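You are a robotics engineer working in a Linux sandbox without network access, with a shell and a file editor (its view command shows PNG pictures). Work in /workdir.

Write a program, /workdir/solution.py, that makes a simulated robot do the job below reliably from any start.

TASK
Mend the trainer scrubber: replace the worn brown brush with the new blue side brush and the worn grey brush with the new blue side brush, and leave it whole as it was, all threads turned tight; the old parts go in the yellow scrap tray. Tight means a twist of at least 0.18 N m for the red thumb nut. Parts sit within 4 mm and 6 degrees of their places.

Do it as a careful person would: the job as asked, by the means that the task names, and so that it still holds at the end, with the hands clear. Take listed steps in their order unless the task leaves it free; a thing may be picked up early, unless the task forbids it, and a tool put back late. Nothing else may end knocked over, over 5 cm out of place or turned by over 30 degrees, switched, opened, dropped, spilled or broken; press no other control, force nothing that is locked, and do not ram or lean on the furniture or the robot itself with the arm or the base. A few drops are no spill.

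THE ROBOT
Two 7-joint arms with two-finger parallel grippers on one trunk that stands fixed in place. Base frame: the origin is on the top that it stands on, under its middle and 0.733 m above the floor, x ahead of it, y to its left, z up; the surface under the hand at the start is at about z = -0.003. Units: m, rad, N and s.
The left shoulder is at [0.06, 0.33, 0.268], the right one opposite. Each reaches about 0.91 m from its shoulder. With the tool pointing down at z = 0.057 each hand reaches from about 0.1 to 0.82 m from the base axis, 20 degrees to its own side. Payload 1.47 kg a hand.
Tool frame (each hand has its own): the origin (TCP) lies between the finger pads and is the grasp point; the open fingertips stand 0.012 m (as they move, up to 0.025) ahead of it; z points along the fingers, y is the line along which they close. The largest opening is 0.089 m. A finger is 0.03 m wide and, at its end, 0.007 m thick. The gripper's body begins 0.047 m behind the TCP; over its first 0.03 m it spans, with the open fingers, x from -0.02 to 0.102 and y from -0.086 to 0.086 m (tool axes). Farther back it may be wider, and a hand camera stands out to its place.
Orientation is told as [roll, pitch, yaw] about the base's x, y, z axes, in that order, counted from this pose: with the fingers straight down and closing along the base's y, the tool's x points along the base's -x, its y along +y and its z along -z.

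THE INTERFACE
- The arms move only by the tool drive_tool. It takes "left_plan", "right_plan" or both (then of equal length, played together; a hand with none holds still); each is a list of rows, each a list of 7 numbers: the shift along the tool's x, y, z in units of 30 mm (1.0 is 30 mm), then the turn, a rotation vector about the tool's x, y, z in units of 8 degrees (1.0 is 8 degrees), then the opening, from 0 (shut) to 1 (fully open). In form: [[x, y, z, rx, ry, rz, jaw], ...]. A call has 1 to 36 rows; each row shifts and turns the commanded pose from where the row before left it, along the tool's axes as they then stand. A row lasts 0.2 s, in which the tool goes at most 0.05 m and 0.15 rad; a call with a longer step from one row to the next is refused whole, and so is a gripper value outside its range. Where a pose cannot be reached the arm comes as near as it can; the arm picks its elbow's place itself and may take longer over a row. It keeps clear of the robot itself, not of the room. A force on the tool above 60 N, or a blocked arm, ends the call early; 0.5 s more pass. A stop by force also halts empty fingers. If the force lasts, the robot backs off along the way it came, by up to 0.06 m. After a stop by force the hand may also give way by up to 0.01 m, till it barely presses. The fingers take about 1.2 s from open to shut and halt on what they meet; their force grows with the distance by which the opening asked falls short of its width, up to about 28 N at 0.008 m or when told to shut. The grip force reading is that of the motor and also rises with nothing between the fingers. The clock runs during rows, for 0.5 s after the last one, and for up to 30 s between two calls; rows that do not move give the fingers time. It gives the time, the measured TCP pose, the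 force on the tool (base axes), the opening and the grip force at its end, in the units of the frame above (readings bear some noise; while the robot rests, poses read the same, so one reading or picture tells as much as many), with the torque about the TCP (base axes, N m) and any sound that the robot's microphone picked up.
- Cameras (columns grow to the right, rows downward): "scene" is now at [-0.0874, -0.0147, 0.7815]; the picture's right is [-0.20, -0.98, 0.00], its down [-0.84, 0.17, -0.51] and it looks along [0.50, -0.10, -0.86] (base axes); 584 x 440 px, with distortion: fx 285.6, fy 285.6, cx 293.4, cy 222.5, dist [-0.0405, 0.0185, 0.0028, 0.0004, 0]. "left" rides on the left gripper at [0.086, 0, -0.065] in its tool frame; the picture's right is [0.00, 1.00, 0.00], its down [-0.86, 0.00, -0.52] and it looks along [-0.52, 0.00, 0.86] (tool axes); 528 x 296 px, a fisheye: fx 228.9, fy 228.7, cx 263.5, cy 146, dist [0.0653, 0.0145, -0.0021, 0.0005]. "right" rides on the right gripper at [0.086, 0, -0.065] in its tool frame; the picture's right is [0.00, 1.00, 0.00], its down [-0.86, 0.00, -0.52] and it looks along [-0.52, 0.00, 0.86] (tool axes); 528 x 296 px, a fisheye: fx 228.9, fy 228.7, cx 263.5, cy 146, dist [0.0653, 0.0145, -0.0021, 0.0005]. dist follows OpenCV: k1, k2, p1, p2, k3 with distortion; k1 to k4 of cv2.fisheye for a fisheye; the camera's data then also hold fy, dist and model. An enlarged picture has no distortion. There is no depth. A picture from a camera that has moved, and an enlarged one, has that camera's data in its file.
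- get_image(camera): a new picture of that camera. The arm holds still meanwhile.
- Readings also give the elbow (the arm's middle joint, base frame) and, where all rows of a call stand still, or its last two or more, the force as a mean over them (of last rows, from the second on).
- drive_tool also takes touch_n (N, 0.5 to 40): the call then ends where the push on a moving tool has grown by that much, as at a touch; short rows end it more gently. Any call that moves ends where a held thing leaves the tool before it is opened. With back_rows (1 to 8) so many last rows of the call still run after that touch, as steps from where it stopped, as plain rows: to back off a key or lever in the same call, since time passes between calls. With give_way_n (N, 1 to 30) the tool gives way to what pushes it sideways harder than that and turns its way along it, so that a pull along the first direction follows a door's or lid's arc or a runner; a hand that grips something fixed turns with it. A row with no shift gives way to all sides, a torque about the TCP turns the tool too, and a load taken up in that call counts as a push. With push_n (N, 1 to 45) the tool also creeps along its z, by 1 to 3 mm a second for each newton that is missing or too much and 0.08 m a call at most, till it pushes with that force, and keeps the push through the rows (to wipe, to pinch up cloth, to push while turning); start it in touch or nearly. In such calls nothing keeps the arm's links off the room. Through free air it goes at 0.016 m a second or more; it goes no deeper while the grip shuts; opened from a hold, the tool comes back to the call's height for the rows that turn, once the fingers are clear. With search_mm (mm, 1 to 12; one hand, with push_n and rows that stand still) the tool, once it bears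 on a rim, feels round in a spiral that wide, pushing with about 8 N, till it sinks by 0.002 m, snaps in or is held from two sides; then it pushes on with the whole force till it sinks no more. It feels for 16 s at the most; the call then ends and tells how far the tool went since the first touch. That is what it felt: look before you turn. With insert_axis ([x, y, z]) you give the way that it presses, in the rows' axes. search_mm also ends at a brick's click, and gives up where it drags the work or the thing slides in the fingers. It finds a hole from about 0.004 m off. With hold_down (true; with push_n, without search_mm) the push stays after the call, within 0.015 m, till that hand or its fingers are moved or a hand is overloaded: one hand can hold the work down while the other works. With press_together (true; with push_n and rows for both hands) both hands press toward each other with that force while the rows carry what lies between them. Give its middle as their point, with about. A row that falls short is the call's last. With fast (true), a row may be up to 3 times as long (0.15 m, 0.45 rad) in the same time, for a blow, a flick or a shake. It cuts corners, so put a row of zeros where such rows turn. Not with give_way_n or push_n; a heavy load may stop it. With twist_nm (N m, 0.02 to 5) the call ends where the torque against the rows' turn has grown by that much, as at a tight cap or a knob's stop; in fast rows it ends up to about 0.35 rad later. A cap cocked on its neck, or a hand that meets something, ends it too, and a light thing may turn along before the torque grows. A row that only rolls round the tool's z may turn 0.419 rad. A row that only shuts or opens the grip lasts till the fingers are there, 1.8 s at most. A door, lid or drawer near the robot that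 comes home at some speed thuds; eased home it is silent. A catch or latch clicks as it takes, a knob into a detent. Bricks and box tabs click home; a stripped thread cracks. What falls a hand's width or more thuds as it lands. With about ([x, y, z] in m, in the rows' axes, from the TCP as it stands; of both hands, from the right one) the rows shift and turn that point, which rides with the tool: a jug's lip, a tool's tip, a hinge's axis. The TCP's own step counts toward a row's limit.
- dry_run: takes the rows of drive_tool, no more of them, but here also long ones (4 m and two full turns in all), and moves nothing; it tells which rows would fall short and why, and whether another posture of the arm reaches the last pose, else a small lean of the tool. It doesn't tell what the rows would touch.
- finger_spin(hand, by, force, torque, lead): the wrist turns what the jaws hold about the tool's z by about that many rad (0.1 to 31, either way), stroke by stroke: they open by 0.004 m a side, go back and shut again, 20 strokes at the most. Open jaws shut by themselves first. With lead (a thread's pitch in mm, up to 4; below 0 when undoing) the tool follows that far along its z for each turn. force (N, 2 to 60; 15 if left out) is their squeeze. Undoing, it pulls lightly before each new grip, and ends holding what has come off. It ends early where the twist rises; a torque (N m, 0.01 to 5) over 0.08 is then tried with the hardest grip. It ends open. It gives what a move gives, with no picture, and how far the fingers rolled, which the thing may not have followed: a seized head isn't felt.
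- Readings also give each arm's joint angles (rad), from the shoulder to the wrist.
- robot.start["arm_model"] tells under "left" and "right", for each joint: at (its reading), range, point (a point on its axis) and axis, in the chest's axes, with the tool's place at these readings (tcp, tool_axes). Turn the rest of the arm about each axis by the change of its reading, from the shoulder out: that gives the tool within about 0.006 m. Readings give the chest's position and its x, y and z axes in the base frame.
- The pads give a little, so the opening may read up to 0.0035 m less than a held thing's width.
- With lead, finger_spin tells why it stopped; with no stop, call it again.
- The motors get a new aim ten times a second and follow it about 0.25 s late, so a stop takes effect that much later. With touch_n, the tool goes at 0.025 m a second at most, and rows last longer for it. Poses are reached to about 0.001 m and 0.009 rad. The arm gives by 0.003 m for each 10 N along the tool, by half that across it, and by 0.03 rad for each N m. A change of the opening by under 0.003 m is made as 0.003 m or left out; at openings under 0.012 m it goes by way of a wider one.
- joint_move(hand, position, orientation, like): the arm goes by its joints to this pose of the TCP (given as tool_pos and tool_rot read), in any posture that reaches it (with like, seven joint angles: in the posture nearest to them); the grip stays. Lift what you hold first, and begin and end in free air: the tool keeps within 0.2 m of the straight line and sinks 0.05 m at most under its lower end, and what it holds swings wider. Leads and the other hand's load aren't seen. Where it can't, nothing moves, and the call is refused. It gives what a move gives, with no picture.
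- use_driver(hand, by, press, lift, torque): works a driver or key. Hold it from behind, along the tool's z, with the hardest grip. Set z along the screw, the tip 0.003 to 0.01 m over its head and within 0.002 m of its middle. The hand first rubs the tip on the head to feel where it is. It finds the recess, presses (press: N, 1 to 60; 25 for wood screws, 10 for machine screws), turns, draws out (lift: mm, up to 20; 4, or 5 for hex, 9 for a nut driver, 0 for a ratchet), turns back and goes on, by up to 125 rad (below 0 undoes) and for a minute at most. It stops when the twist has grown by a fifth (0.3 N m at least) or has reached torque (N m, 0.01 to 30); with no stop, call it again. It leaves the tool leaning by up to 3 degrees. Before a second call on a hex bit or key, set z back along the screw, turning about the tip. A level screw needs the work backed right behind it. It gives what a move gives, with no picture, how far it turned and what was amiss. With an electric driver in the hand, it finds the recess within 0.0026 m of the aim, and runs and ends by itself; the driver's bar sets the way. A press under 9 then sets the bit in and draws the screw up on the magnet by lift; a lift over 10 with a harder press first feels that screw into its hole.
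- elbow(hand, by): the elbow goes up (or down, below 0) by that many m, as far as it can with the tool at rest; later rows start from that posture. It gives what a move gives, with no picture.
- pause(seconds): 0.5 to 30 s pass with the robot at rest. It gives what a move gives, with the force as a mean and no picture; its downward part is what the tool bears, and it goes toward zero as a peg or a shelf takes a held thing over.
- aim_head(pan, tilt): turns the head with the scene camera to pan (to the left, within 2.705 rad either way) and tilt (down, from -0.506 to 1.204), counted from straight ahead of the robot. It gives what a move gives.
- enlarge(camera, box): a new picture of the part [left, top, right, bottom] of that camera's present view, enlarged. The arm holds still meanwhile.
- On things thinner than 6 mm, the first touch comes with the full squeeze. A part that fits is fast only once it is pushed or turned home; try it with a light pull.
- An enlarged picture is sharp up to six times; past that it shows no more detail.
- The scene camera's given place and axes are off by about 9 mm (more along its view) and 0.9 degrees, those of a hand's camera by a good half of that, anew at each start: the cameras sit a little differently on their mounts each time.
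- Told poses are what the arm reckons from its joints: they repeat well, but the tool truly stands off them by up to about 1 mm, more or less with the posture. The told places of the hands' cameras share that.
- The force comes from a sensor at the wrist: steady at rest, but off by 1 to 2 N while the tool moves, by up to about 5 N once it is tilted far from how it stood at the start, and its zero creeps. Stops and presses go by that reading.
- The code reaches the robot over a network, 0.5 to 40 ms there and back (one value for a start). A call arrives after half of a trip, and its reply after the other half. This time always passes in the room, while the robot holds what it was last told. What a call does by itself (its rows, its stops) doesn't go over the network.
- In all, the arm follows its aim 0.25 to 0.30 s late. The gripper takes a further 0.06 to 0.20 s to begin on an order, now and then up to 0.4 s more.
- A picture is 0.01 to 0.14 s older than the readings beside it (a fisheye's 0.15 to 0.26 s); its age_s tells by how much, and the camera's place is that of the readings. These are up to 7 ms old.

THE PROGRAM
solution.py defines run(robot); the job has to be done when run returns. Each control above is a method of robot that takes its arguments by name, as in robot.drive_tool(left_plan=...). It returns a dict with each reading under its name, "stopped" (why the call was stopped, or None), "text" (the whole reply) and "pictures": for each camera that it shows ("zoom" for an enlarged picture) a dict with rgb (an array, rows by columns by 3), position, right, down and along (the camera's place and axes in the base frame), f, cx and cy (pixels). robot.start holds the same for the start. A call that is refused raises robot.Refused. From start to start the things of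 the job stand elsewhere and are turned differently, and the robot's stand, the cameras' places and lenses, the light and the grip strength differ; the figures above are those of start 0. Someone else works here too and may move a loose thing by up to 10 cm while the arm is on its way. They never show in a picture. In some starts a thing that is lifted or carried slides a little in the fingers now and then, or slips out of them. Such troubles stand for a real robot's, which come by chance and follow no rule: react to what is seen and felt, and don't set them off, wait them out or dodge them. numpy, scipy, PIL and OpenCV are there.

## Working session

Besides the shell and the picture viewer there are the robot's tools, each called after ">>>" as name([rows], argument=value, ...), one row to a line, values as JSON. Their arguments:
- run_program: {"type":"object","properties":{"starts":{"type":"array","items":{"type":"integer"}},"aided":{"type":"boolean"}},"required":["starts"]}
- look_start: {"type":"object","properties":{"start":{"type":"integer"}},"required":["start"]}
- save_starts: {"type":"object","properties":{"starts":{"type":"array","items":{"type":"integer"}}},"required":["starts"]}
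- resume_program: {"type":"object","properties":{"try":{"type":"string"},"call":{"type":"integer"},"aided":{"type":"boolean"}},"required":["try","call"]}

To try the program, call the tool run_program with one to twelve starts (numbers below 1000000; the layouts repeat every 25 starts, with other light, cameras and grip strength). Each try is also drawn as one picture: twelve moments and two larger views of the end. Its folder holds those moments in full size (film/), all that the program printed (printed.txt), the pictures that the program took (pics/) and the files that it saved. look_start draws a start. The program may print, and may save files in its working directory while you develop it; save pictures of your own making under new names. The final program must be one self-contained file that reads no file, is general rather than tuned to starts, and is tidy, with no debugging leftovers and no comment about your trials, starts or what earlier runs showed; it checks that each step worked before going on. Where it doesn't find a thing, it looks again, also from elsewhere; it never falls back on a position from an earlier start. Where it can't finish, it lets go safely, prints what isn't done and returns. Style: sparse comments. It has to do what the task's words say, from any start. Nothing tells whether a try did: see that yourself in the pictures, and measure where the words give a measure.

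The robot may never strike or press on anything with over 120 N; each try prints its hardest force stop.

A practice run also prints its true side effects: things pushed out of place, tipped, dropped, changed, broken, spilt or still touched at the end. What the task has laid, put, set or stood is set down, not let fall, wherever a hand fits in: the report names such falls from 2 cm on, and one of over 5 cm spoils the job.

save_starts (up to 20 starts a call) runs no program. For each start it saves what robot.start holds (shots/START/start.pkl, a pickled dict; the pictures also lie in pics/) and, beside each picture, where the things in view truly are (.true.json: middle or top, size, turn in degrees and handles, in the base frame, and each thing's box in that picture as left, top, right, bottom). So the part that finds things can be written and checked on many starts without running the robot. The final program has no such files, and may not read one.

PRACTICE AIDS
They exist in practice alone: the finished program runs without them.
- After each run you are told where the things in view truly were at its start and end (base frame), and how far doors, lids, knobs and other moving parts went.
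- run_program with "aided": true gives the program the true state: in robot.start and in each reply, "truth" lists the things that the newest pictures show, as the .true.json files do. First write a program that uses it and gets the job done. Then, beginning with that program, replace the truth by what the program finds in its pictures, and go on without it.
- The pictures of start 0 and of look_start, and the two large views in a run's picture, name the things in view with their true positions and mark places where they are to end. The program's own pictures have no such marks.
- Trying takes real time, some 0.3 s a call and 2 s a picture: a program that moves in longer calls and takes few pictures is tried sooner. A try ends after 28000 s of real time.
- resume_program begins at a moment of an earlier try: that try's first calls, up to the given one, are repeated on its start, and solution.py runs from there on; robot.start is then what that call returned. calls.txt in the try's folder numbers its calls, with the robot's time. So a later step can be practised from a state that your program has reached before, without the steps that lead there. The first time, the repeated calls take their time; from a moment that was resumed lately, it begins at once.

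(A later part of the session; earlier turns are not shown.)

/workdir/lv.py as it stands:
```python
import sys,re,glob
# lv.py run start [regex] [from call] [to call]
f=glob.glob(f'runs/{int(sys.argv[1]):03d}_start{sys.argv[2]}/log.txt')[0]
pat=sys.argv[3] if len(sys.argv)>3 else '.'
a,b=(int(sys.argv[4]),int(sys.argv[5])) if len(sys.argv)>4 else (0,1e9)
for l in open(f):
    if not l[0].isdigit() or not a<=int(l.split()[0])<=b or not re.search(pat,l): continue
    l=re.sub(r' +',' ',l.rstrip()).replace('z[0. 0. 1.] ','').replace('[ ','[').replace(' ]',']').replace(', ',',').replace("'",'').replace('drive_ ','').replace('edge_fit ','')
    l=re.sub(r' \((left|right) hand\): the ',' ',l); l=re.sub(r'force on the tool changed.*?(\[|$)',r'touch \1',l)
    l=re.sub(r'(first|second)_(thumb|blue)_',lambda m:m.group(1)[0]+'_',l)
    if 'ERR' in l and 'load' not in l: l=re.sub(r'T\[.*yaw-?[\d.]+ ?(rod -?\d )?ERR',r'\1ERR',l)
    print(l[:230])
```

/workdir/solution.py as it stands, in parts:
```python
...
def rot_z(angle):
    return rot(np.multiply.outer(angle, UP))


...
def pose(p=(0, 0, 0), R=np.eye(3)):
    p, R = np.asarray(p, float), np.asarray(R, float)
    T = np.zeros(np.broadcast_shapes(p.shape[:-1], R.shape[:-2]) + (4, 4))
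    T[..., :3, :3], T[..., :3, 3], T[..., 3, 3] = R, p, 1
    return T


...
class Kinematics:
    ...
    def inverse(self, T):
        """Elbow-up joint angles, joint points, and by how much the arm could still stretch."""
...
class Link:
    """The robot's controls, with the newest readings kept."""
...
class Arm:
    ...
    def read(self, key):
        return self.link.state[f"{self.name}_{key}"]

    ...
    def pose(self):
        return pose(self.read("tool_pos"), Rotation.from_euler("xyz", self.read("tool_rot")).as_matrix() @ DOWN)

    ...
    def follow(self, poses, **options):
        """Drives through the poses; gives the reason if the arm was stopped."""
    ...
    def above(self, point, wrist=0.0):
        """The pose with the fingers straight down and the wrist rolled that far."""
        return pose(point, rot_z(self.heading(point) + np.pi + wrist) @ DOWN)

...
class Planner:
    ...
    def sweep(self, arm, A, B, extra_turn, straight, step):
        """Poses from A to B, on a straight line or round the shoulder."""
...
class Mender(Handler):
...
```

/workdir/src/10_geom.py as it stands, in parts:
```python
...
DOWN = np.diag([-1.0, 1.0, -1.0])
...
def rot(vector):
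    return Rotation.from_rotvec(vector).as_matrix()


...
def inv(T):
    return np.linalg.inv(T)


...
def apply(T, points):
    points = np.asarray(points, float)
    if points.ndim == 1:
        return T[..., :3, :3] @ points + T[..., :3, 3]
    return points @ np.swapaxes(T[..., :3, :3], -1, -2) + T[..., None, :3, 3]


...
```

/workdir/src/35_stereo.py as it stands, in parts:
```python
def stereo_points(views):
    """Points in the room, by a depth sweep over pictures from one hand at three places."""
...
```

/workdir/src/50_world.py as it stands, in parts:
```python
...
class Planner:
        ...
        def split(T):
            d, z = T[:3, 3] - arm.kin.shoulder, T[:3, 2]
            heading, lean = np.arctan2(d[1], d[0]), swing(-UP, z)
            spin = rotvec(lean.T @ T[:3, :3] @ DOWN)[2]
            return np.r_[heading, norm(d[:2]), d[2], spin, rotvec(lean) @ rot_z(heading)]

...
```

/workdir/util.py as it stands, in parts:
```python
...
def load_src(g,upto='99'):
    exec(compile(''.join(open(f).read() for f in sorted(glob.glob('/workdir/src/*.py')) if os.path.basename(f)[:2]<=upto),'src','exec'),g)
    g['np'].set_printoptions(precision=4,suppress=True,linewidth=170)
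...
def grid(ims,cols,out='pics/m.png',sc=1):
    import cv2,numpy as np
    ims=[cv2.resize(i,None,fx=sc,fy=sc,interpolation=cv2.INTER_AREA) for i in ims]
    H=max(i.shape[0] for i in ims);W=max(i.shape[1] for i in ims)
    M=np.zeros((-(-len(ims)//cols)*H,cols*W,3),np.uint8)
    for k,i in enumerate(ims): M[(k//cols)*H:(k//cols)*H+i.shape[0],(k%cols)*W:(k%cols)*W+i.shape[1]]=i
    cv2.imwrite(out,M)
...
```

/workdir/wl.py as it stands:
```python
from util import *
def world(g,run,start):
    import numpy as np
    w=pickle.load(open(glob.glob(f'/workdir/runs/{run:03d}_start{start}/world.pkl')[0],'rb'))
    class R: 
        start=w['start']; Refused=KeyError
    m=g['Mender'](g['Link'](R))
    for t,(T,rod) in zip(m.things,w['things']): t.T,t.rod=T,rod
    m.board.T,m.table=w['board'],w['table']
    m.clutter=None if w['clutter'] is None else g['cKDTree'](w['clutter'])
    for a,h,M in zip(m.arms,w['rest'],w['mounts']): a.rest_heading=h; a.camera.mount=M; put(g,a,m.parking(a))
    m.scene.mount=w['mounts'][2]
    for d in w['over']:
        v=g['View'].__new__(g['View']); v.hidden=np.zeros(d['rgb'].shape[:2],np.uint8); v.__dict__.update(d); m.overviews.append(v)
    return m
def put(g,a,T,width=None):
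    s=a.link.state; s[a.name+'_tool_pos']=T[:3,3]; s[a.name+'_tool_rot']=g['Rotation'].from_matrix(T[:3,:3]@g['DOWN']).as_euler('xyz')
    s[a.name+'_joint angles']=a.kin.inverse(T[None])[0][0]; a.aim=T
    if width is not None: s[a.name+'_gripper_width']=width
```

View /workdir/pics/m.png

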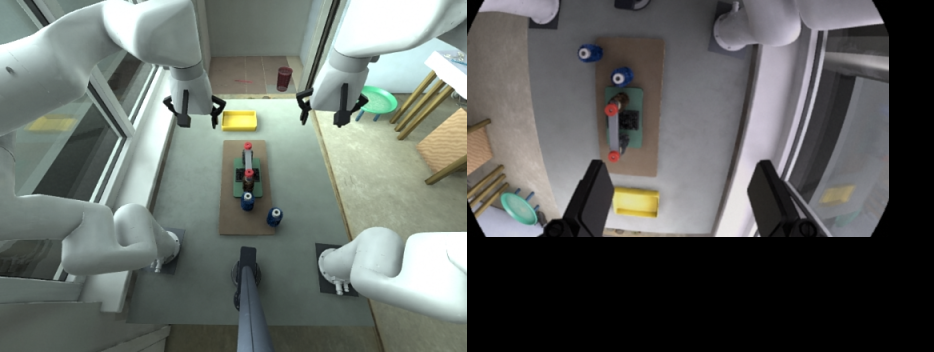

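```bash
cd /workdir; grep -h "leant\|blocked" runs/01[6-9]_*/log.txt runs/02*/log.txt | grep drive_ | cut -c1-260; grep -l "leant" runs/*/log.txt; python lv.py 19 11 'travel|elbow|joint' 244 259 | cut -c1-150; sed -n '256,260p' runs/019_start11/calls.txt | cut -c1-250; ls runs/019_start11/film; python - <<'E'
import cv2
from util import *
grid([cv2.imread(f'runs/019_start{s}/pics/000_scene.png') for s in (11,21)],2,sc=0.8)
E
```

```text
122 182s     . drive_ l {} [0.3988, 0.2792, 0.4279] F [0.0, -0.6, 0.2] T [0.09, 0.0, 0.0] w 0.0884 j [-0.321, 0.122] row 4 (left hand): the arm was blocked ['the left forearm leant on something, up to 42 N']
140 204s     . drive_ l {} [0.3964, 0.2722, 0.4366] F [0.1, 0.1, 0.3] T [-0.02, 0.02, 0.0] w 0.0884 j [-0.253, 0.407] row 4 (left hand): the arm was blocked ['the left forearm leant on something, up to 25 N']
89 126s     . drive_ l {} [0.4201, 0.303, 0.4546] F [0.2, -0.8, 0.4] T [0.13, 0.05, -0.01] w 0.0752 j [-0.38, 0.143] row 3 (left hand): the arm was blocked (forearm on something outside) ['the left forearm leant on something, up to 21 N']
90 127s     . drive_ l {'touch_n': 10} [0.4182, 0.2965, 0.4478] F [0.1, -0.2, -0.4] T [0.03, 0.01, 0.02] w 0.0888 j [-0.368, 0.143] row 1 (left hand): the arm was blocked (forearm on something outside) ['the left forearm leant on something, up to 87 N', 'harde
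91 129s     . drive_ l {'touch_n': 10} [0.4294, 0.3298, 0.4669] F [0.3, -0.2, 0.2] T [0.04, 0.04, 0.01] w 0.0888 j [-0.422, 0.117]  ['the left forearm leant on something, up to 11 N', 'hardest press of base, trunk or arm so far: 85 N']
242 370s     . drive_ l {} [0.1752, 0.0565, 0.2234] F [-0.5, 0.1, -1.7] T [-0.01, -0.09, 0.0] w 0.0261 j [-0.11, -0.354] row 17 (left hand): the arm was blocked (upper arm on something outside) ['the left upper arm leant on something, up to 63 N', 'hardest pre
244 380s     . drive_ l {'touch_n': 10} [0.1578, 0.0581, 0.0542] F [-0.3, 0.0, -1.7] T [-0.01, -0.04, 0.0] w 0.0261 j [-0.096, -0.401]  ['the left upper arm leant on something, up to 7 N', 'hardest press of base, trunk or arm so far: 40 N']
258 484s        . drive_ l {} [0.4221, 0.314, 0.4595] F [-0.2, -0.1, 0.1] T [0.03, -0.05, -0.01] w 0.0564 j [-0.396, 0.093] row 3 (left hand): the arm was blocked (forearm on something outside) ['the left forearm leant on something, up to 35 N']
259 500s        . drive_ r {'touch_n': 10} [0.7089, -0.2797, 0.2432] F [0.3, -0.2, 0.2] T [0.03, 0.05, 0.01] w 0.0888 j [-0.183, -0.052]  ['the left forearm leant on something, up to 12 N']
309 697s        . drive_ l {} [0.4208, 0.3112, 0.4569] F [0.1, 0.1, 0.5] T [0.0, -0.01, 0.0] w 0.0888 j [-0.304, 0.052] row 2 (left hand): the arm was blocked (forearm on something outside) ['the left forearm leant on something, up to 44 N', 'hardest press of 
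361 903s        . drive_ l {} [0.393, 0.2597, 0.436] F [0.1, -0.1, 0.2] T [0.03, 0.0, -0.01] w 0.0888 j [-0.127, -0.136] row 5 (left hand): the arm was blocked (forearm on something outside) ['the left forearm leant on something, up to 69 N', 'hardest press of
413 1111s        . drive_ l {} [0.3568, 0.1983, 0.4056] F [0.6, -0.2, 0.0] T [0.05, 0.08, -0.02] w 0.0888 j [0.0, -0.396] row 8 (left hand): the arm was blocked ['the left forearm leant on something, up to 44 N', 'hardest press of base, trunk or arm so far: 67
465 1338s        . drive_ l {} [0.3226, 0.1364, 0.3765] F [0.6, 0.0, 0.2] T [0.02, 0.06, -0.03] w 0.0888 j [0.127, -0.635] row 11 (left hand): the arm was blocked (forearm on something outside) ['the left forearm leant on something, up to 44 N', 'hardest press
280 522s        . drive_ l {} [0.386, 0.2613, 0.4351] F [-0.2, -0.2, -0.6] T [0.03, -0.05, 0.01] w 0.0888 j [-0.211, 0.353] row 4 (left hand): the arm was blocked ['the left forearm leant on something, up to 24 N']
332 734s        . drive_ l {} [0.3699, 0.2318, 0.4195] F [-0.1, -0.4, 0.0] T [0.06, -0.03, 0.0] w 0.0888 j [-0.084, 0.4] row 5 (left hand): the arm was blocked ['the left forearm leant on something, up to 49 N', 'hardest press of base, trunk or arm so far: 34 
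274 542s     . drive_ r {} [0.4251, -0.3234, 0.4645] F [-0.3, 0.0, 0.0] T [0.03, -0.05, 0.02] w 0.089 j [2.286, 0.623] row 16 (right hand): the arm was blocked ['the right forearm leant on something, up to 23 N']
runs/017_start21/log.txt
runs/018_start36/log.txt
runs/018_start46/log.txt
runs/019_start11/log.txt
runs/019_start21/log.txt
runs/019_start34/log.txt
244 411s > travel right T[0.4795 -0.2217 0.2539] z[0. 0. -1.] yaw14.5 0.005
250 434s > travel right T[0.5114 0.0766 0.2539] z[0. 0. -1.] yaw42.0 0.005
256 460s > travel left T[0.1651 -0.1462 0.2441] z[0.064 -0.289 -0.955] yaw-169.2 0.005
256 460s > travel right T[0.4299 -0.3299 0.468] z[0. 0. -1.] yaw-0.0 0.005
258 484s !! travel the left arm was stopped on its way: stopped in row 3 arm was blocked (forearm on something outside); the commanded pose is now the
258 484s > travel right T[0.7109 -0.2786 0.2441] z[0.295 0.023 -0.955] yaw4.5 0.005
256 480.4 s enlarge
257 483.6 s drive_tool
258 484.5 s drive_tool
259 499.6 s drive_tool
260 500.7 s pause
00_0s.png
01_62s.png
02_101s.png
03_160s.png
04_226s.png
05_357s.png
06_512s.png
07_781s.png
08_924s.png
09_1147s.png
10_1365s.png
11_1614s.png
```

View /workdir/pics/m.png

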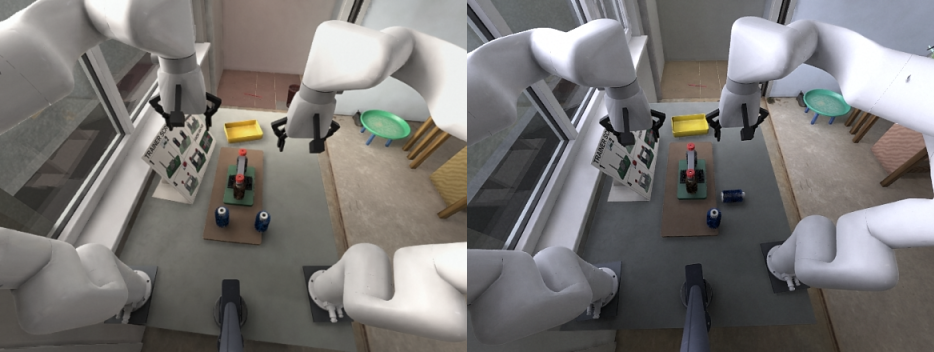

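```bash
cd /workdir; sed -n '1,/^class Link/p' src/20_arm.py; cat src/35_stereo.py; cat > t_w.py <<'E'
from wl import *
load_src(globals())
import cv2
ims=[]
for r,s in (19,11),(19,21),(19,34),(19,30),(19,37),(19,10),(19,13),(19,31):
    m=world(globals(),r,s)
    P=np.vstack([stereo_points(m.overviews[:3]),stereo_points(m.overviews[3:6])])
    im=np.full((260,260,3),255,np.uint8)
    Q=apply(inv(m.base.T),P)
    for q in Q[np.abs(Q[:,0])<0.7]: cv2.circle(im,(int(130+q[1]*140),int(200-q[2]*200)),0,(0,0,0))
    sh=[apply(inv(m.base.T),a.kin.shoulder) for a in m.arms]
    for q in sh: cv2.circle(im,(int(130+q[1]*140),int(200-q[2]*200)),3,(0,0,255),-1)
    print(s,np.round(sh,3).tolist())
    cv2.putText(im,str(s),(5,15),0,0.5,(255,0,0)); ims.append(im)
grid(ims,4)
E
python t_w.py
```

```text
# ---------------------------------------------------------------- arms

def tip_ahead(width):
    """How far the fingertips stand ahead of the TCP; the fingers swing on parallel links."""
    return 0.055 * np.sqrt(1 - ((width / 2 - 0.009) / 0.055) ** 2) - 0.030


def hand_balls(width):
    """Balls (x, y, z, radius) that cover the fingers, and balls that cover the rest of the hand."""
    h, t = width / 2, tip_ahead(width)
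    fingers, body = [], [(0.086, 0, -0.070, 0.026), (0.06, 0, -0.105, 0.016), (0, 0, -0.072, 0.026),
                         (0, 0, -0.15, 0.046), (0, 0, -0.195, 0.048), (0, 0, -0.247, 0.06)]
    for s in (-1, 1):
        for x in (-0.0105, 0.0105):
            fingers += [(x, s * (h + 0.0035), t - 0.005, 0.005), (x * 0.7, s * (h + 0.007), t - 0.025, 0.008)]
        body += [(0, s * (h + 0.014), t - 0.048, 0.014), (0, s * (h + 0.026), t - 0.062, 0.017),
                 (0, s * (h / 2 + 0.031), t - 0.085, 0.02), (0, s * 0.028, -0.075, 0.026),
                 (0, s * 0.016, -0.11, 0.039)]
    return np.array(fingers), np.array(body)


class Kinematics:
    def __init__(self, model, chest):
        self.at, self.range = np.array(model["at"]), np.array(model["range"])
        self.point = apply(chest, model["point"])
        self.axis = unit(np.array(model["axis"]) @ chest[:3, :3].T)
        self.cross = [np.cross(np.eye(3), a) for a in self.axis]
        self.tool = chest @ pose(model["tcp"], rot(rotvec(np.array(model["tool_axes"]).T)))
        self.shoulder = self.point[0]

    def forward(self, q):
        """Tool poses, joint points and joint axes for rows of joint angles."""
        d = (q - self.at)[:, :, None, None]
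        R, t = np.tile(np.eye(3), (len(q), 1, 1)), np.zeros((len(q), 3))
        points, axes = [], []
        for i, K in enumerate(self.cross):
            points.append(R @ self.point[i] + t)
            axes.append(R @ self.axis[i])
            R = R @ (np.eye(3) + np.sin(d[:, i]) * K + (1 - np.cos(d[:, i])) * (K @ K))
            t = points[-1] - R @ self.point[i]
        return pose(t, R) @ self.tool, np.stack(points, 1), np.stack(axes, 1)

    def inverse(self, T):
        """Elbow-up joint angles, joint points, and by how much the arm could still stretch."""
        wrist = T[:, :3, 3] - 0.247 * T[:, :3, 2] - self.shoulder
        q = np.tile([0, -0.3, 0, 1.7, 0, 1.5, 0.0], (len(T), 1))
        q[:, 0] = np.arctan2(wrist[:, 1], wrist[:, 0]) * self.axis[0, 2]
        free, live = [0, 1, 3, 4, 5], np.flatnonzero(norm(wrist) < 0.73)
        solved = np.zeros(len(T), bool)
        for _ in range(30):
            if not len(live):
                break
            F, points, axes = self.forward(q[live])
            z, goal = F[:, :3, 2], T[live, :3, 2]
            error = np.c_[T[live, :3, 3] - 0.2 * goal - (F[:, :3, 3] - 0.2 * z), 0.2 * (goal - z)]
            lever = (F[:, :3, 3] - 0.2 * z)[:, None] - points
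            J = np.concatenate([np.cross(axes, lever), 0.2 * np.cross(axes, z[:, None])], 2)[:, free]
            dq = np.linalg.solve(J @ J.transpose(0, 2, 1) + 1e-4 * np.eye(5), J @ error[..., None])[..., 0]
            q[np.ix_(live, free)] += dq / np.maximum(1, np.abs(dq).max(1, keepdims=True) / 0.4)
            done = norm(error) < 5e-4
            solved[live[done]] = True
            live = live[~done]
        F, points, axes = self.forward(q)
        x, goal = F[:, :3, 0], T[:, :3, 0]
        q[:, 6] = np.arctan2(np.sum(np.cross(x, goal) * axes[:, 6], 1), np.sum(x * goal, 1))
        solved &= np.all(((q > self.range[:, 0] + 0.04) & (q < self.range[:, 1] - 0.04))[:, :6], 1)
        longest = norm(self.point[3] - self.shoulder) + norm(self.point[4] - self.point[3])
        return q, points, np.where(solved, longest - norm(points[:, 4] - self.shoulder), -1.0)


def link_balls(points):
    """Balls along the upper arm and the forearm, from the joint points."""
    spec = [(1, 2, 0.5, 0.045), (2, 3, 0.5, 0.08), (3, 4, 0.25, 0.065), (3, 4, 0.5, 0.06),
            (3, 4, 0.75, 0.06), (3, 4, 1.0, 0.07)]
    centres = np.stack([points[:, a] * (1 - s) + points[:, b] * s for a, b, s, _ in spec], 1)
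    return centres, np.array([r for *_, r in spec])


def arm_distance(points, T, joints, width):
    """How far the points are from an arm with these joint points and its tool at T."""
    (links,), radii = link_balls(joints)
    hand = np.vstack(hand_balls(width))
    centres = np.vstack([links, apply(T, hand[:, :3]), joints[0, 0]])
    gaps = cdist(points.reshape(-1, 3), centres) - np.r_[radii, hand[:, 3], 0.11]
    return gaps.min(1).reshape(points.shape[:-1])


class Link:
def stereo_points(views):
    """Points in the room, by a depth sweep over pictures from one hand at three places."""
    first = views[0]
    pixels = np.stack(np.meshgrid(*map(np.arange, first.size)), -1)
    rays = first.ray(pixels).astype(np.float32)
    central = (rays @ first.T[:3, 2] > np.cos(1.02)).astype(np.uint8)
    usable = [cv2.erode(central & ~view.hidden, np.ones((17, 17)), borderValue=0) for view in views]

    def mean(image):
        return cv2.blur(image, (9, 9))

    greys = [np.log(cv2.GaussianBlur(v.rgb.mean(2).astype(np.float32), (0, 0), 0.7) + 20) - 4.5 for v in views]
    level = mean(greys[0])
    spread = np.sqrt(np.maximum(mean(greys[0] ** 2) - level ** 2, 1e-6))
    depths = 1 / np.linspace(0.7, 4.2, 72)
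    scores = []
    for depth in depths:
        score = np.ones(central.shape, np.float32)
        for view, grey, mask in zip(views[1:], greys[1:], usable[1:]):
            at = cv2.resize(view.project(first.eye + cv2.resize(rays, None, fx=0.25, fy=0.25) * depth),
                            tuple(first.size)).astype(np.float32)
            moved = cv2.remap(grey, at, None, cv2.INTER_LINEAR)
            m = mean(moved)
            match = (mean(moved * greys[0]) - m * level) / (spread * np.sqrt(np.maximum(mean(moved ** 2) - m * m, 1e-4)))
            score = np.minimum(score, match * cv2.remap(mask, at, None, cv2.INTER_NEAREST))
        scores.append(score)
    scores = np.array(scores)
    best, top = scores.argmax(0), scores.max(0)
    rival = np.where(np.abs(np.arange(len(depths))[:, None, None] - best) > 4, scores, -1).max(0)
    sure = (usable[0] > 0) & (top > 0.88) & (top - rival > 0.12) & (spread > 0.035)
    return (first.eye + rays * depths[best][..., None])[sure]


def solid(points):
    """Thins the points out and drops the strays."""
    cells, count = np.unique(np.round(points / 0.012).astype(int), axis=0, return_counts=True)
    points = cells[count >= 2] * 0.012
    if not len(points):
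        return points
    return points[cKDTree(points).query_ball_point(points, 0.04, return_length=True) >= 14]


11 [[-0.477, 0.322, 0.262], [-0.404, -0.334, 0.262]]
21 [[-0.444, 0.32, 0.261], [-0.38, -0.337, 0.261]]
34 [[0.442, -0.331, 0.264], [0.43, 0.329, 0.264]]
30 [[-0.497, 0.254, 0.258], [-0.076, -0.254, 0.258]]
37 [[-0.179, -0.219, 0.265], [0.48, -0.231, 0.265]]
10 [[-0.32, 0.339, 0.26], [-0.389, -0.318, 0.26]]
13 [[-0.405, 0.309, 0.258], [-0.481, -0.347, 0.258]]
31 [[0.492, -0.347, 0.261], [0.426, 0.309, 0.261]]
```

View /workdir/pics/m.png

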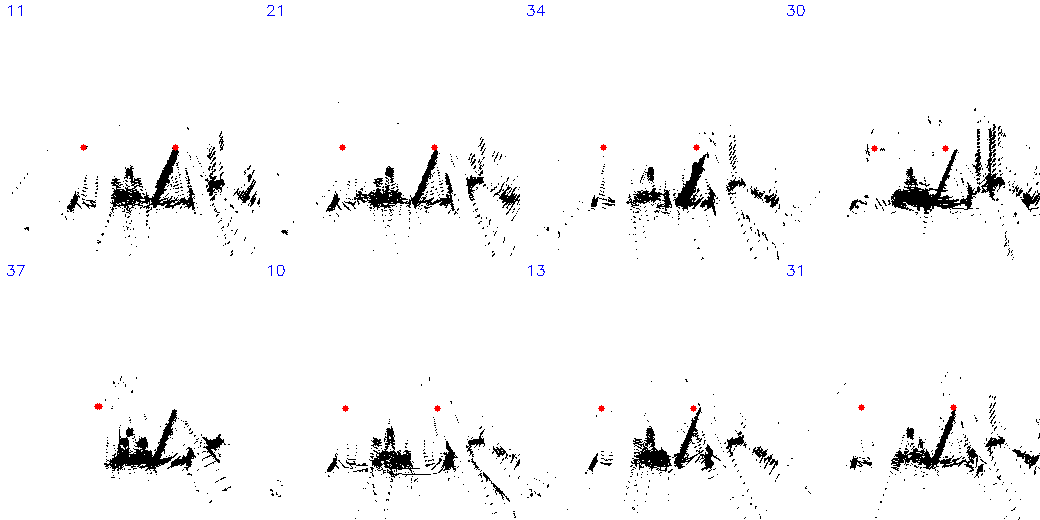

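```bash
cd /workdir; cp solution.py sol_dbg.py; cat src/*.py > solution.py; cat >> solution.py <<'E'

def run(robot):
    np.set_printoptions(precision=3,suppress=True)
    L=Link(robot)
    print(L.state['left_joint angles'],L.state['left_elbow'],L.state['left_tool_pos'])
    for pan,tilt in (1.2,0.5),(1.8,0.5):
        L('aim_head',pan=pan,tilt=tilt); L('pause',seconds=1); L('get_image',camera='scene')
E
python - <<'E'
import cv2
print(cv2.imread('/workdir/runs/019_start11/film/06_512s.png').shape)
E
```

```text
(400, 640, 3)
```

>>> resume_program(try="019_start11", call=258)

```text
start 11: the program ran to its end; ended at 491 s after 6 calls; force stops 0; side effects: none; picture: runs/021_start11/film.png
truly, at the start (base frame, m): trainer scrubber base middle [0.498, -0.042, 0.08], turned -6.0 degrees; silver tie bar middle [0.498, -0.042, 0.134], turned -6.0 degrees; blue side brush middle [0.29, -0.121, 0.056], turned -18.0 degrees; blue side brush middle [0.31, 0.034, 0.056], turned -6.0 degrees; red thumb nut middle [0.426, -0.034, 0.151], turned 35.0 degrees; red thumb nut middle [0.569, -0.05, 0.151], turned 25.0 degrees; worn brown brush middle [0.426, -0.034, 0.074], turned -6.0 degrees; worn grey brush middle [0.569, -0.05, 0.074], turned -6.0 degrees; scrap tray top [0.883, -0.068, -0.003], turned 12.0 degrees
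truly, at the end (base frame, m): trainer scrubber base middle [0.498, -0.042, 0.08], turned -6.0 degrees; silver tie bar middle [0.498, -0.042, 0.134], turned -6.0 degrees; blue side brush middle [0.29, -0.121, 0.056], turned -18.0 degrees; blue side brush middle [0.31, 0.034, 0.056], turned -6.0 degrees; red thumb nut middle [0.181, -0.006, 0.002], turned 114.0 degrees; red thumb nut middle [0.339, 0.157, 0.002], turned -125.0 degrees; worn brown brush middle [0.426, -0.034, 0.074], turned -6.0 degrees; worn grey brush middle [0.569, -0.049, 0.074], turned -6.0 degrees; scrap tray top [0.883, -0.068, -0.003], turned 12.0 degrees; scrubber leaflet middle [0.626, 0.22, 0.126], turned -12.0 degrees
[0.579, -0.326, -0.396, 1.667, -0.127, 1.775, 0.093] [0.031, 0.373, 0.5611] [0.422, 0.314, 0.4595]
```

```bash
cd /workdir; python - <<'E'
import cv2
from util import *
f=sorted(glob.glob('runs/021_start11/pics/*scene.png'))[-2:]+sorted(glob.glob('runs/021_start11/film/*.png'))[-1:]+['runs/019_start11/film/00_0s.png']
grid([cv2.imread(x) for x in f],2,sc=0.85)
E
```

```text
(no output)
```

View /workdir/pics/m.png

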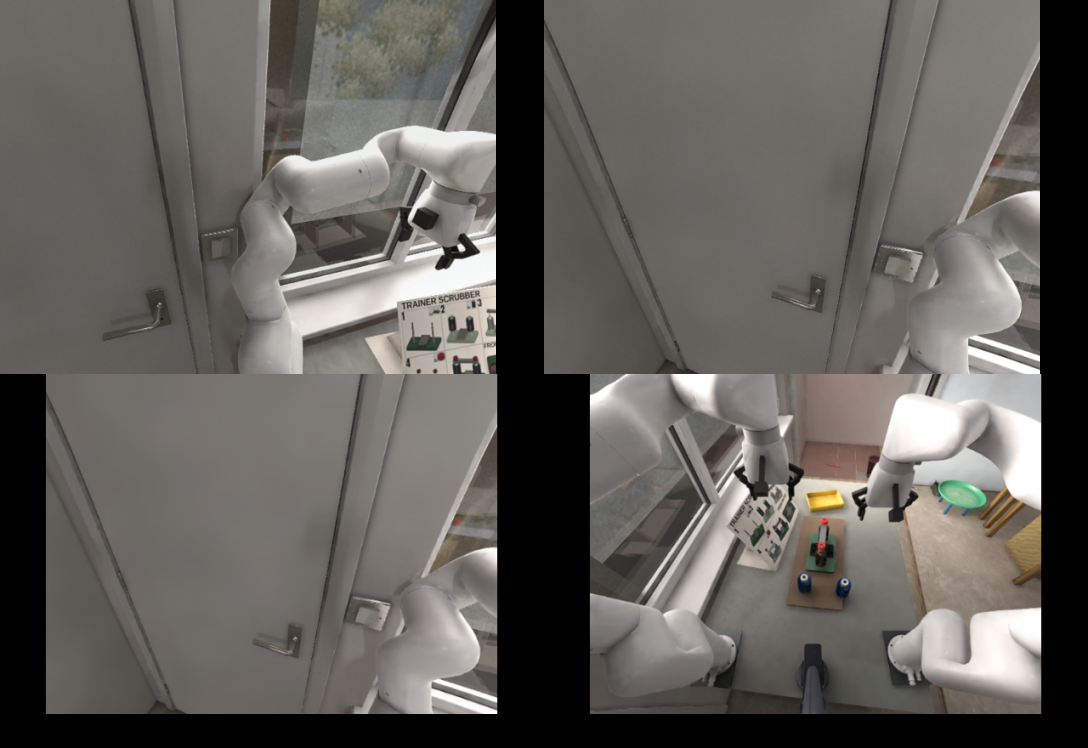

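```bash
cd /workdir; cat src/*.py > solution.py; cat >> solution.py <<'E'

def run(robot):
    np.set_printoptions(precision=3,suppress=True)
    m=Mender(Link(robot)); L=m.link
    def show(a,tag):
        q,pts,_=a.kin.inverse(a.pose[None])
        print(a.name[0],tag,a.pose[:3,3],a.joints,'el',np.array(a.read('elbow'))-a.kin.shoulder,'nom',pts[0,3]-a.kin.shoulder,'LEANT' if 'leant' in L.state['text'] else '')
    def go(a,h,r,z,w):
        p=a.kin.shoulder*[1,1,0]+rot_z(-a.side*h)@[r,0,z]
        a.follow(m.sweep(a,a.aim,a.above(p,w),0,False,0.04)); show(a,f'go {h} {r} {z} {w}')
    for a in m.arms:
        show(a,'start')
        go(a,0,0.47,0.45,0)
        a.follow([a.aim]*20); show(a,'still')
        L('elbow',hand=a.name,by=0.05); show(a,'elbow')
        go(a,0.7,0.47,0.4,0); go(a,0.7,0.47,0.4,2); go(a,0.7,0.47,0.4,0); go(a,0.7,0.47,0.4,-2); go(a,0.7,0.47,0.4,0); go(a,0,0.47,0.45,0)
        like=a.kin.inverse(a.pose[None])[0][0]+a.side*np.array([-0.5,0,0.4,0,0,0,0])
        L('joint_move',hand=a.name,position=a.read('tool_pos'),orientation=a.read('tool_rot'),like=like.tolist()); a.aim=a.pose; show(a,'jm')
        a.follow([a.aim]*20); show(a,'still')
        go(a,0.7,0.47,0.4,0); go(a,0.7,0.47,0.28,0);go(a,0.7,0.47,0.4,0); go(a,0,0.47,0.45,0)
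E
```

```text
(no output)
```

>>> resume_program(try="019_start11", call=257)

```text
start 11: the program crashed; ended at 484 s after 0 calls; force stops 0; side effects: none; picture: runs/022_start11/film.png
truly, at the start (base frame, m): trainer scrubber base middle [0.498, -0.042, 0.08], turned -6.0 degrees; silver tie bar middle [0.498, -0.042, 0.134], turned -6.0 degrees; blue side brush middle [0.29, -0.121, 0.056], turned -18.0 degrees; blue side brush middle [0.31, 0.034, 0.056], turned -6.0 degrees; red thumb nut middle [0.426, -0.034, 0.151], turned 35.0 degrees; red thumb nut middle [0.569, -0.05, 0.151], turned 25.0 degrees; worn brown brush middle [0.426, -0.034, 0.074], turned -6.0 degrees; worn grey brush middle [0.569, -0.05, 0.074], turned -6.0 degrees; scrap tray top [0.883, -0.068, -0.003], turned 12.0 degrees
truly, at the end (base frame, m): trainer scrubber base middle [0.498, -0.042, 0.08], turned -6.0 degrees; silver tie bar middle [0.498, -0.042, 0.134], turned -6.0 degrees; blue side brush middle [0.29, -0.121, 0.056], turned -18.0 degrees; blue side brush middle [0.31, 0.034, 0.056], turned -6.0 degrees; red thumb nut middle [0.181, -0.006, 0.002], turned 114.0 degrees; red thumb nut middle [0.339, 0.157, 0.002], turned -125.0 degrees; worn brown brush middle [0.426, -0.034, 0.074], turned -6.0 degrees; worn grey brush middle [0.569, -0.049, 0.074], turned -6.0 degrees; scrap tray top [0.883, -0.068, -0.003], turned 12.0 degrees
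Traceback (most recent call last):
  File "solution.py", line 1869, in run
    m=Mender(Link(robot)); L=m.link
  File "solution.py", line 1009, in __init__
    super().__init__(link)
    ~~~~~~~~~~~~~~~~^^^^^^
  File "solution.py", line 835, in __init__
    self.arms = [Arm(link, "left"), Arm(link, "right")]
                 ~~~^^^^^^^^^^^^^^
  File "solution.py", line 249, in __init__
    self.camera = Camera(link, name, self)
                  ~~~~~~^^^^^^^^^^^^^^^^^^
  File "solution.py", line 405, in __init__
    self.picture = link.state["pictures"][name]
                   ~~~~~~~~~~~~~~~~~~~~~~^^^^^^
KeyError: 'left'
```

>>> run_program(starts=[11], aided=true)

```text
start 11: the program ran to its end; ended at 85 s after 30 calls; force stops 0; side effects: none; picture: runs/023_start11/film.png
truly, at the start (base frame, m): trainer scrubber base middle [0.498, -0.042, 0.08], turned -6.0 degrees; silver tie bar middle [0.498, -0.042, 0.134], turned -6.0 degrees; blue side brush middle [0.29, -0.121, 0.056], turned -18.0 degrees; blue side brush middle [0.31, 0.034, 0.056], turned -6.0 degrees; red thumb nut middle [0.426, -0.034, 0.151], turned 35.0 degrees; red thumb nut middle [0.569, -0.05, 0.151], turned 25.0 degrees; worn brown brush middle [0.426, -0.034, 0.074], turned -6.0 degrees; worn grey brush middle [0.569, -0.05, 0.074], turned -6.0 degrees; scrap tray top [0.883, -0.068, -0.003], turned 12.0 degrees
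truly, at the end (base frame, m): trainer scrubber base middle [0.498, -0.042, 0.08], turned -6.0 degrees; silver tie bar middle [0.498, -0.042, 0.134], turned -6.0 degrees; blue side brush middle [0.29, -0.121, 0.056], turned -18.0 degrees; blue side brush middle [0.31, 0.034, 0.056], turned -6.0 degrees; red thumb nut middle [0.426, -0.034, 0.151], turned 35.0 degrees; red thumb nut middle [0.569, -0.05, 0.151], turned 25.0 degrees; worn brown brush middle [0.426, -0.034, 0.074], turned -6.0 degrees; worn grey brush middle [0.569, -0.05, 0.074], turned -6.0 degrees; scrap tray top [0.883, -0.068, -0.003], turned 12.0 degrees; scrubber leaflet middle [0.626, 0.22, 0.126], turned -12.0 degrees
4] 
l go 0.7 0.47 0.4 0 [0.42  0.028 0.401] [-0.003  0.009  0.702  1.536  0.002  1.6    0.003] el [ 0.043 -0.034  0.293] nom [ 0.042 -0.035  0.293] 
l go 0 0.47 0.45 0 [0.53 0.33 0.45] [-0.319  0.072  0.335  1.316 -0.014  1.758  0.017] el [0.072 0.006 0.289] nom [0.072 0.    0.289] 
r start [ 0.346 -0.184  0.4  ] [ 1.176 -0.579 -0.464  2.002 -0.248  1.665 -2.382] el [-0.025 -0.121  0.271] nom [-0.082 -0.042  0.283] 
r go 0 0.47 0.45 0 [ 0.53  -0.329  0.45 ] [ 0.539  0.082 -0.583  1.311  0.049  1.765 -0.033] el [0.073 0.01  0.288] nom [ 0.073 -0.     0.289] 
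r still [ 0.53  -0.329  0.45 ] [ 0.539  0.08  -0.583  1.312  0.047  1.763 -0.035] el [0.073 0.01  0.289] nom [0.073 0.    0.289] 
r elbow [ 0.53  -0.329  0.45 ] [ 0.539  0.08  -0.583  1.312  0.047  1.763 -0.035] el [0.073 0.01  0.289] nom [0.073 0.    0.289] 
r go 0.7 0.47 0.4 0 [ 0.419 -0.027  0.4  ] [ 0.874 -0.002 -0.171  1.55  -0.002  1.588  0.005] el [0.04  0.034 0.293] nom [0.04  0.034 0.293] 
r go 0.7 0.47 0.4 2 [ 0.419 -0.027  0.4  ] [ 0.826  0.003 -0.126  1.543  0.002  1.593 -2.002] el [0.041 0.034 0.293] nom [0.04  0.034 0.293] 
r go 0.7 0.47 0.4 0 [ 0.42  -0.027  0.4  ] [ 0.789  0.005 -0.087  1.543 -0.002  1.593  0.007] el [0.041 0.035 0.293] nom [0.041 0.035 0.293] 
r go 0.7 0.47 0.4 -2 [ 0.42  -0.027  0.4  ] [ 0.754  0.005 -0.054  1.541  0.     1.597  2.   ] el [0.041 0.035 0.293] nom [0.041 0.035 0.293] 
r go 0.7 0.47 0.4 0 [ 0.42  -0.027  0.4  ] [ 0.716  0.003 -0.016  1.543 -0.002  1.593 -0.002] el [0.041 0.035 0.293] nom [0.041 0.034 0.293] 
r go 0 0.47 0.45 0 [ 0.53  -0.329  0.45 ] [ 0.318  0.07  -0.339  1.318  0.026  1.756 -0.017] el [0.072 0.005 0.289] nom [ 0.072 -0.     0.289] 
r jm [ 0.53 -0.33  0.45] [ 0.318  0.068 -0.339  1.321  0.024  1.754 -0.019] el [0.071 0.005 0.289] nom [ 0.072 -0.     0.289] 
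r still [ 0.53 -0.33  0.45] [ 0.318  0.068 -0.339  1.321  0.024  1.754 -0.019] el [0.071 0.005 0.289] nom [ 0.072 -0.     0.289] 
r go 0.7 0.47 0.4 0 [ 0.42  -0.026  0.4  ] [ 0.658  0.009  0.044  1.534 -0.002  1.599  0.002] el [0.042 0.036 0.293] nom [0.042 0.036 0.293] 
r go 0.7 0.47 0.28 0 [ 0.42  -0.026  0.28 ] [ 0.646 -0.023  0.054  1.915  0.002  1.251  0.002] el [0.035 0.03  0.294] nom [0.035 0.03  0.294] 
r go 0.7 0.47 0.4 0 [ 0.419 -0.026  0.4  ] [0.635 0.005 0.065 1.541 0.    1.597 0.003] el [0.041 0.035 0.293] nom [0.041 0.035 0.293] 
r go 0 0.47 0.45 0 [ 0.53  -0.33   0.451] [ 0.246  0.066 -0.264  1.318  0.021  1.756 -0.012] el [0.071 0.004 0.289] nom [ 0.072 -0.     0.289]
```

```bash
cd /workdir; head -3 runs/023_start11/printed.txt; cat > t_w.py <<'E'
from wl import *
load_src(globals())
seen=set()
for f in sorted(glob.glob('runs/0*/world.pkl'))[::-1]:
    r,s=int(f[5:8]),int(f.split('start')[1].split('/')[0])
    if s in seen or r<16: continue
    seen.add(s)
    m=world(globals(),r,s)
    Q=apply(inv(m.base.T),m.clutter.data)
    out=[]
    for side in 1,-1:
        y=side*Q[:,1]; y=y[y>0.5]
        out.append((len(y),np.percentile(y,[5,20]).round(3).tolist() if len(y) else None))
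    print(s,s%25,out,[apply(inv(m.base.T),a.kin.shoulder)[:2].round(2).tolist() for a in m.arms])
a=m.arms[0]
for tilt,pts in (0.22,((0.34, 0.17), (0.29, 0.245), (0.25, 0.17))),(0.4,((0.38, 0.15), (0.33, 0.225), (0.29, 0.15))):
  for x,y in pts:
    q,p,sp=a.kin.inverse(pose([x,y,0.53],rot([0,tilt,0])@rot_z(0.2)@DOWN)[None]); print(tilt,x,y,q[0],p[0,3]-a.kin.shoulder,sp)
E
python t_w.py
```

```text
l start [0.376 0.111 0.443] [ 0.869 -0.251 -0.209  1.672 -0.054  1.714 -2.484] el [-0.006  0.025  0.297] nom [-0.016  0.012  0.297] 
l go 0 0.47 0.45 0 [0.53  0.331 0.45 ] [ 0.382  0.079 -0.415  1.307  0.033  1.766 -0.021] el [ 0.074 -0.007  0.288] nom [0.073 0.    0.289] 
l still [0.53 0.33 0.45] [ 0.382  0.079 -0.415  1.309  0.031  1.765 -0.023] el [ 0.073 -0.007  0.288] nom [0.073 0.    0.289] 
37 12 [(579, [0.558, 0.572]), (0, None)] [[-0.18, -0.22], [0.48, -0.23]]
30 5 [(1231, [0.56, 0.575]), (0, None)] [[-0.5, 0.25], [-0.08, -0.25]]
43 18 [(273, [0.557, 0.569]), (0, None)] [[-0.41, 0.31], [-0.4, -0.35]]
41 16 [(260, [0.556, 0.575]), (0, None)] [[-0.42, 0.32], [-0.43, -0.34]]
40 15 [(714, [0.538, 0.578]), (0, None)] [[-0.38, 0.32], [-0.43, -0.34]]
34 9 [(377, [0.556, 0.57]), (0, None)] [[0.44, -0.33], [0.43, 0.33]]
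31 6 [(456, [0.554, 0.57]), (0, None)] [[0.49, -0.35], [0.43, 0.31]]
21 21 [(413, [0.562, 0.575]), (0, None)] [[-0.44, 0.32], [-0.38, -0.34]]
20 20 [(293, [0.558, 0.572]), (0, None)] [[-0.33, 0.31], [-0.36, -0.35]]
13 13 [(518, [0.571, 0.585]), (0, None)] [[-0.41, 0.31], [-0.48, -0.35]]
11 11 [(417, [0.563, 0.581]), (0, None)] [[-0.48, 0.32], [-0.4, -0.33]]
10 10 [(424, [0.567, 0.58]), (0, None)] [[-0.32, 0.34], [-0.39, -0.32]]
47 22 [(132, [0.52, 0.554]), (0, None)] [[-0.18, -0.31], [0.48, -0.25]]
46 21 [(431, [0.573, 0.586]), (5, [1.313, 1.313])] [[-0.45, 0.32], [-0.38, -0.34]]
38 13 [(426, [0.561, 0.58]), (0, None)] [[-0.41, 0.31], [-0.48, -0.35]]
36 11 [(495, [0.564, 0.578]), (0, None)] [[-0.47, 0.32], [-0.4, -0.33]]
7 7 [(290, [0.553, 0.562]), (0, None)] [[-0.33, 0.31], [-0.37, -0.35]]
5 5 [(1271, [0.557, 0.575]), (8, [0.528, 0.531])] [[-0.5, 0.25], [-0.08, -0.25]]
4 4 [(432, [0.564, 0.578]), (0, None)] [[-0.41, 0.31], [-0.48, -0.35]]
24 24 [(441, [0.555, 0.569]), (0, None)] [[-0.44, 0.32], [-0.39, -0.34]]
2 2 [(346, [0.564, 0.577]), (6, [1.343, 1.344])] [[-0.43, 0.31], [-0.4, -0.35]]
17 17 [(1124, [0.538, 0.572]), (8, [0.562, 0.565])] [[-0.5, 0.21], [-0.08, -0.3]]
1 1 [(342, [0.565, 0.577]), (0, None)] [[0.46, -0.34], [0.46, 0.32]]
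8 8 [(1463, [0.556, 0.573]), (11, [0.557, 0.564])] [[-0.52, 0.24], [-0.1, -0.26]]
3 3 [(608, [0.55, 0.569]), (0, None)] [[0.49, -0.34], [0.41, 0.31]]
0 0 [(600, [0.562, 0.578]), (0, None)] [[0.54, -0.32], [0.48, 0.34]]
0.22 0.34 0.17 [ 0.4323 -0.1021  0.      1.216   0.1154  2.2248 -2.4483] [ 0.0203 -0.0093  0.2969] [0.0529]
0.22 0.29 0.245 [ 0.2781 -0.339   0.      1.4375  0.0772  2.2535 -2.6213] [-0.0461  0.0132  0.2939] [0.0848]
0.22 0.25 0.17 [ 0.5575 -0.3598  0.      1.4632  0.1454  2.2206 -2.3068] [-0.0459  0.0286  0.2928] [0.089]
0.4 0.38 0.15 [ 0.376   0.2971  0.      0.7046  0.2413  2.5006 -2.3984] [ 0.1265 -0.0499  0.2649] [0.0075]
0.4 0.33 0.225 [ 0.2569 -0.0486  0.      1.1578  0.1493  2.4151 -2.5925] [ 0.0369 -0.0097  0.2953] [0.0457]
0.4 0.29 0.15 [ 0.4681 -0.0931  0.      1.2208  0.2516  2.3588 -2.3257] [ 0.0223 -0.0113  0.2967] [0.0536]
```

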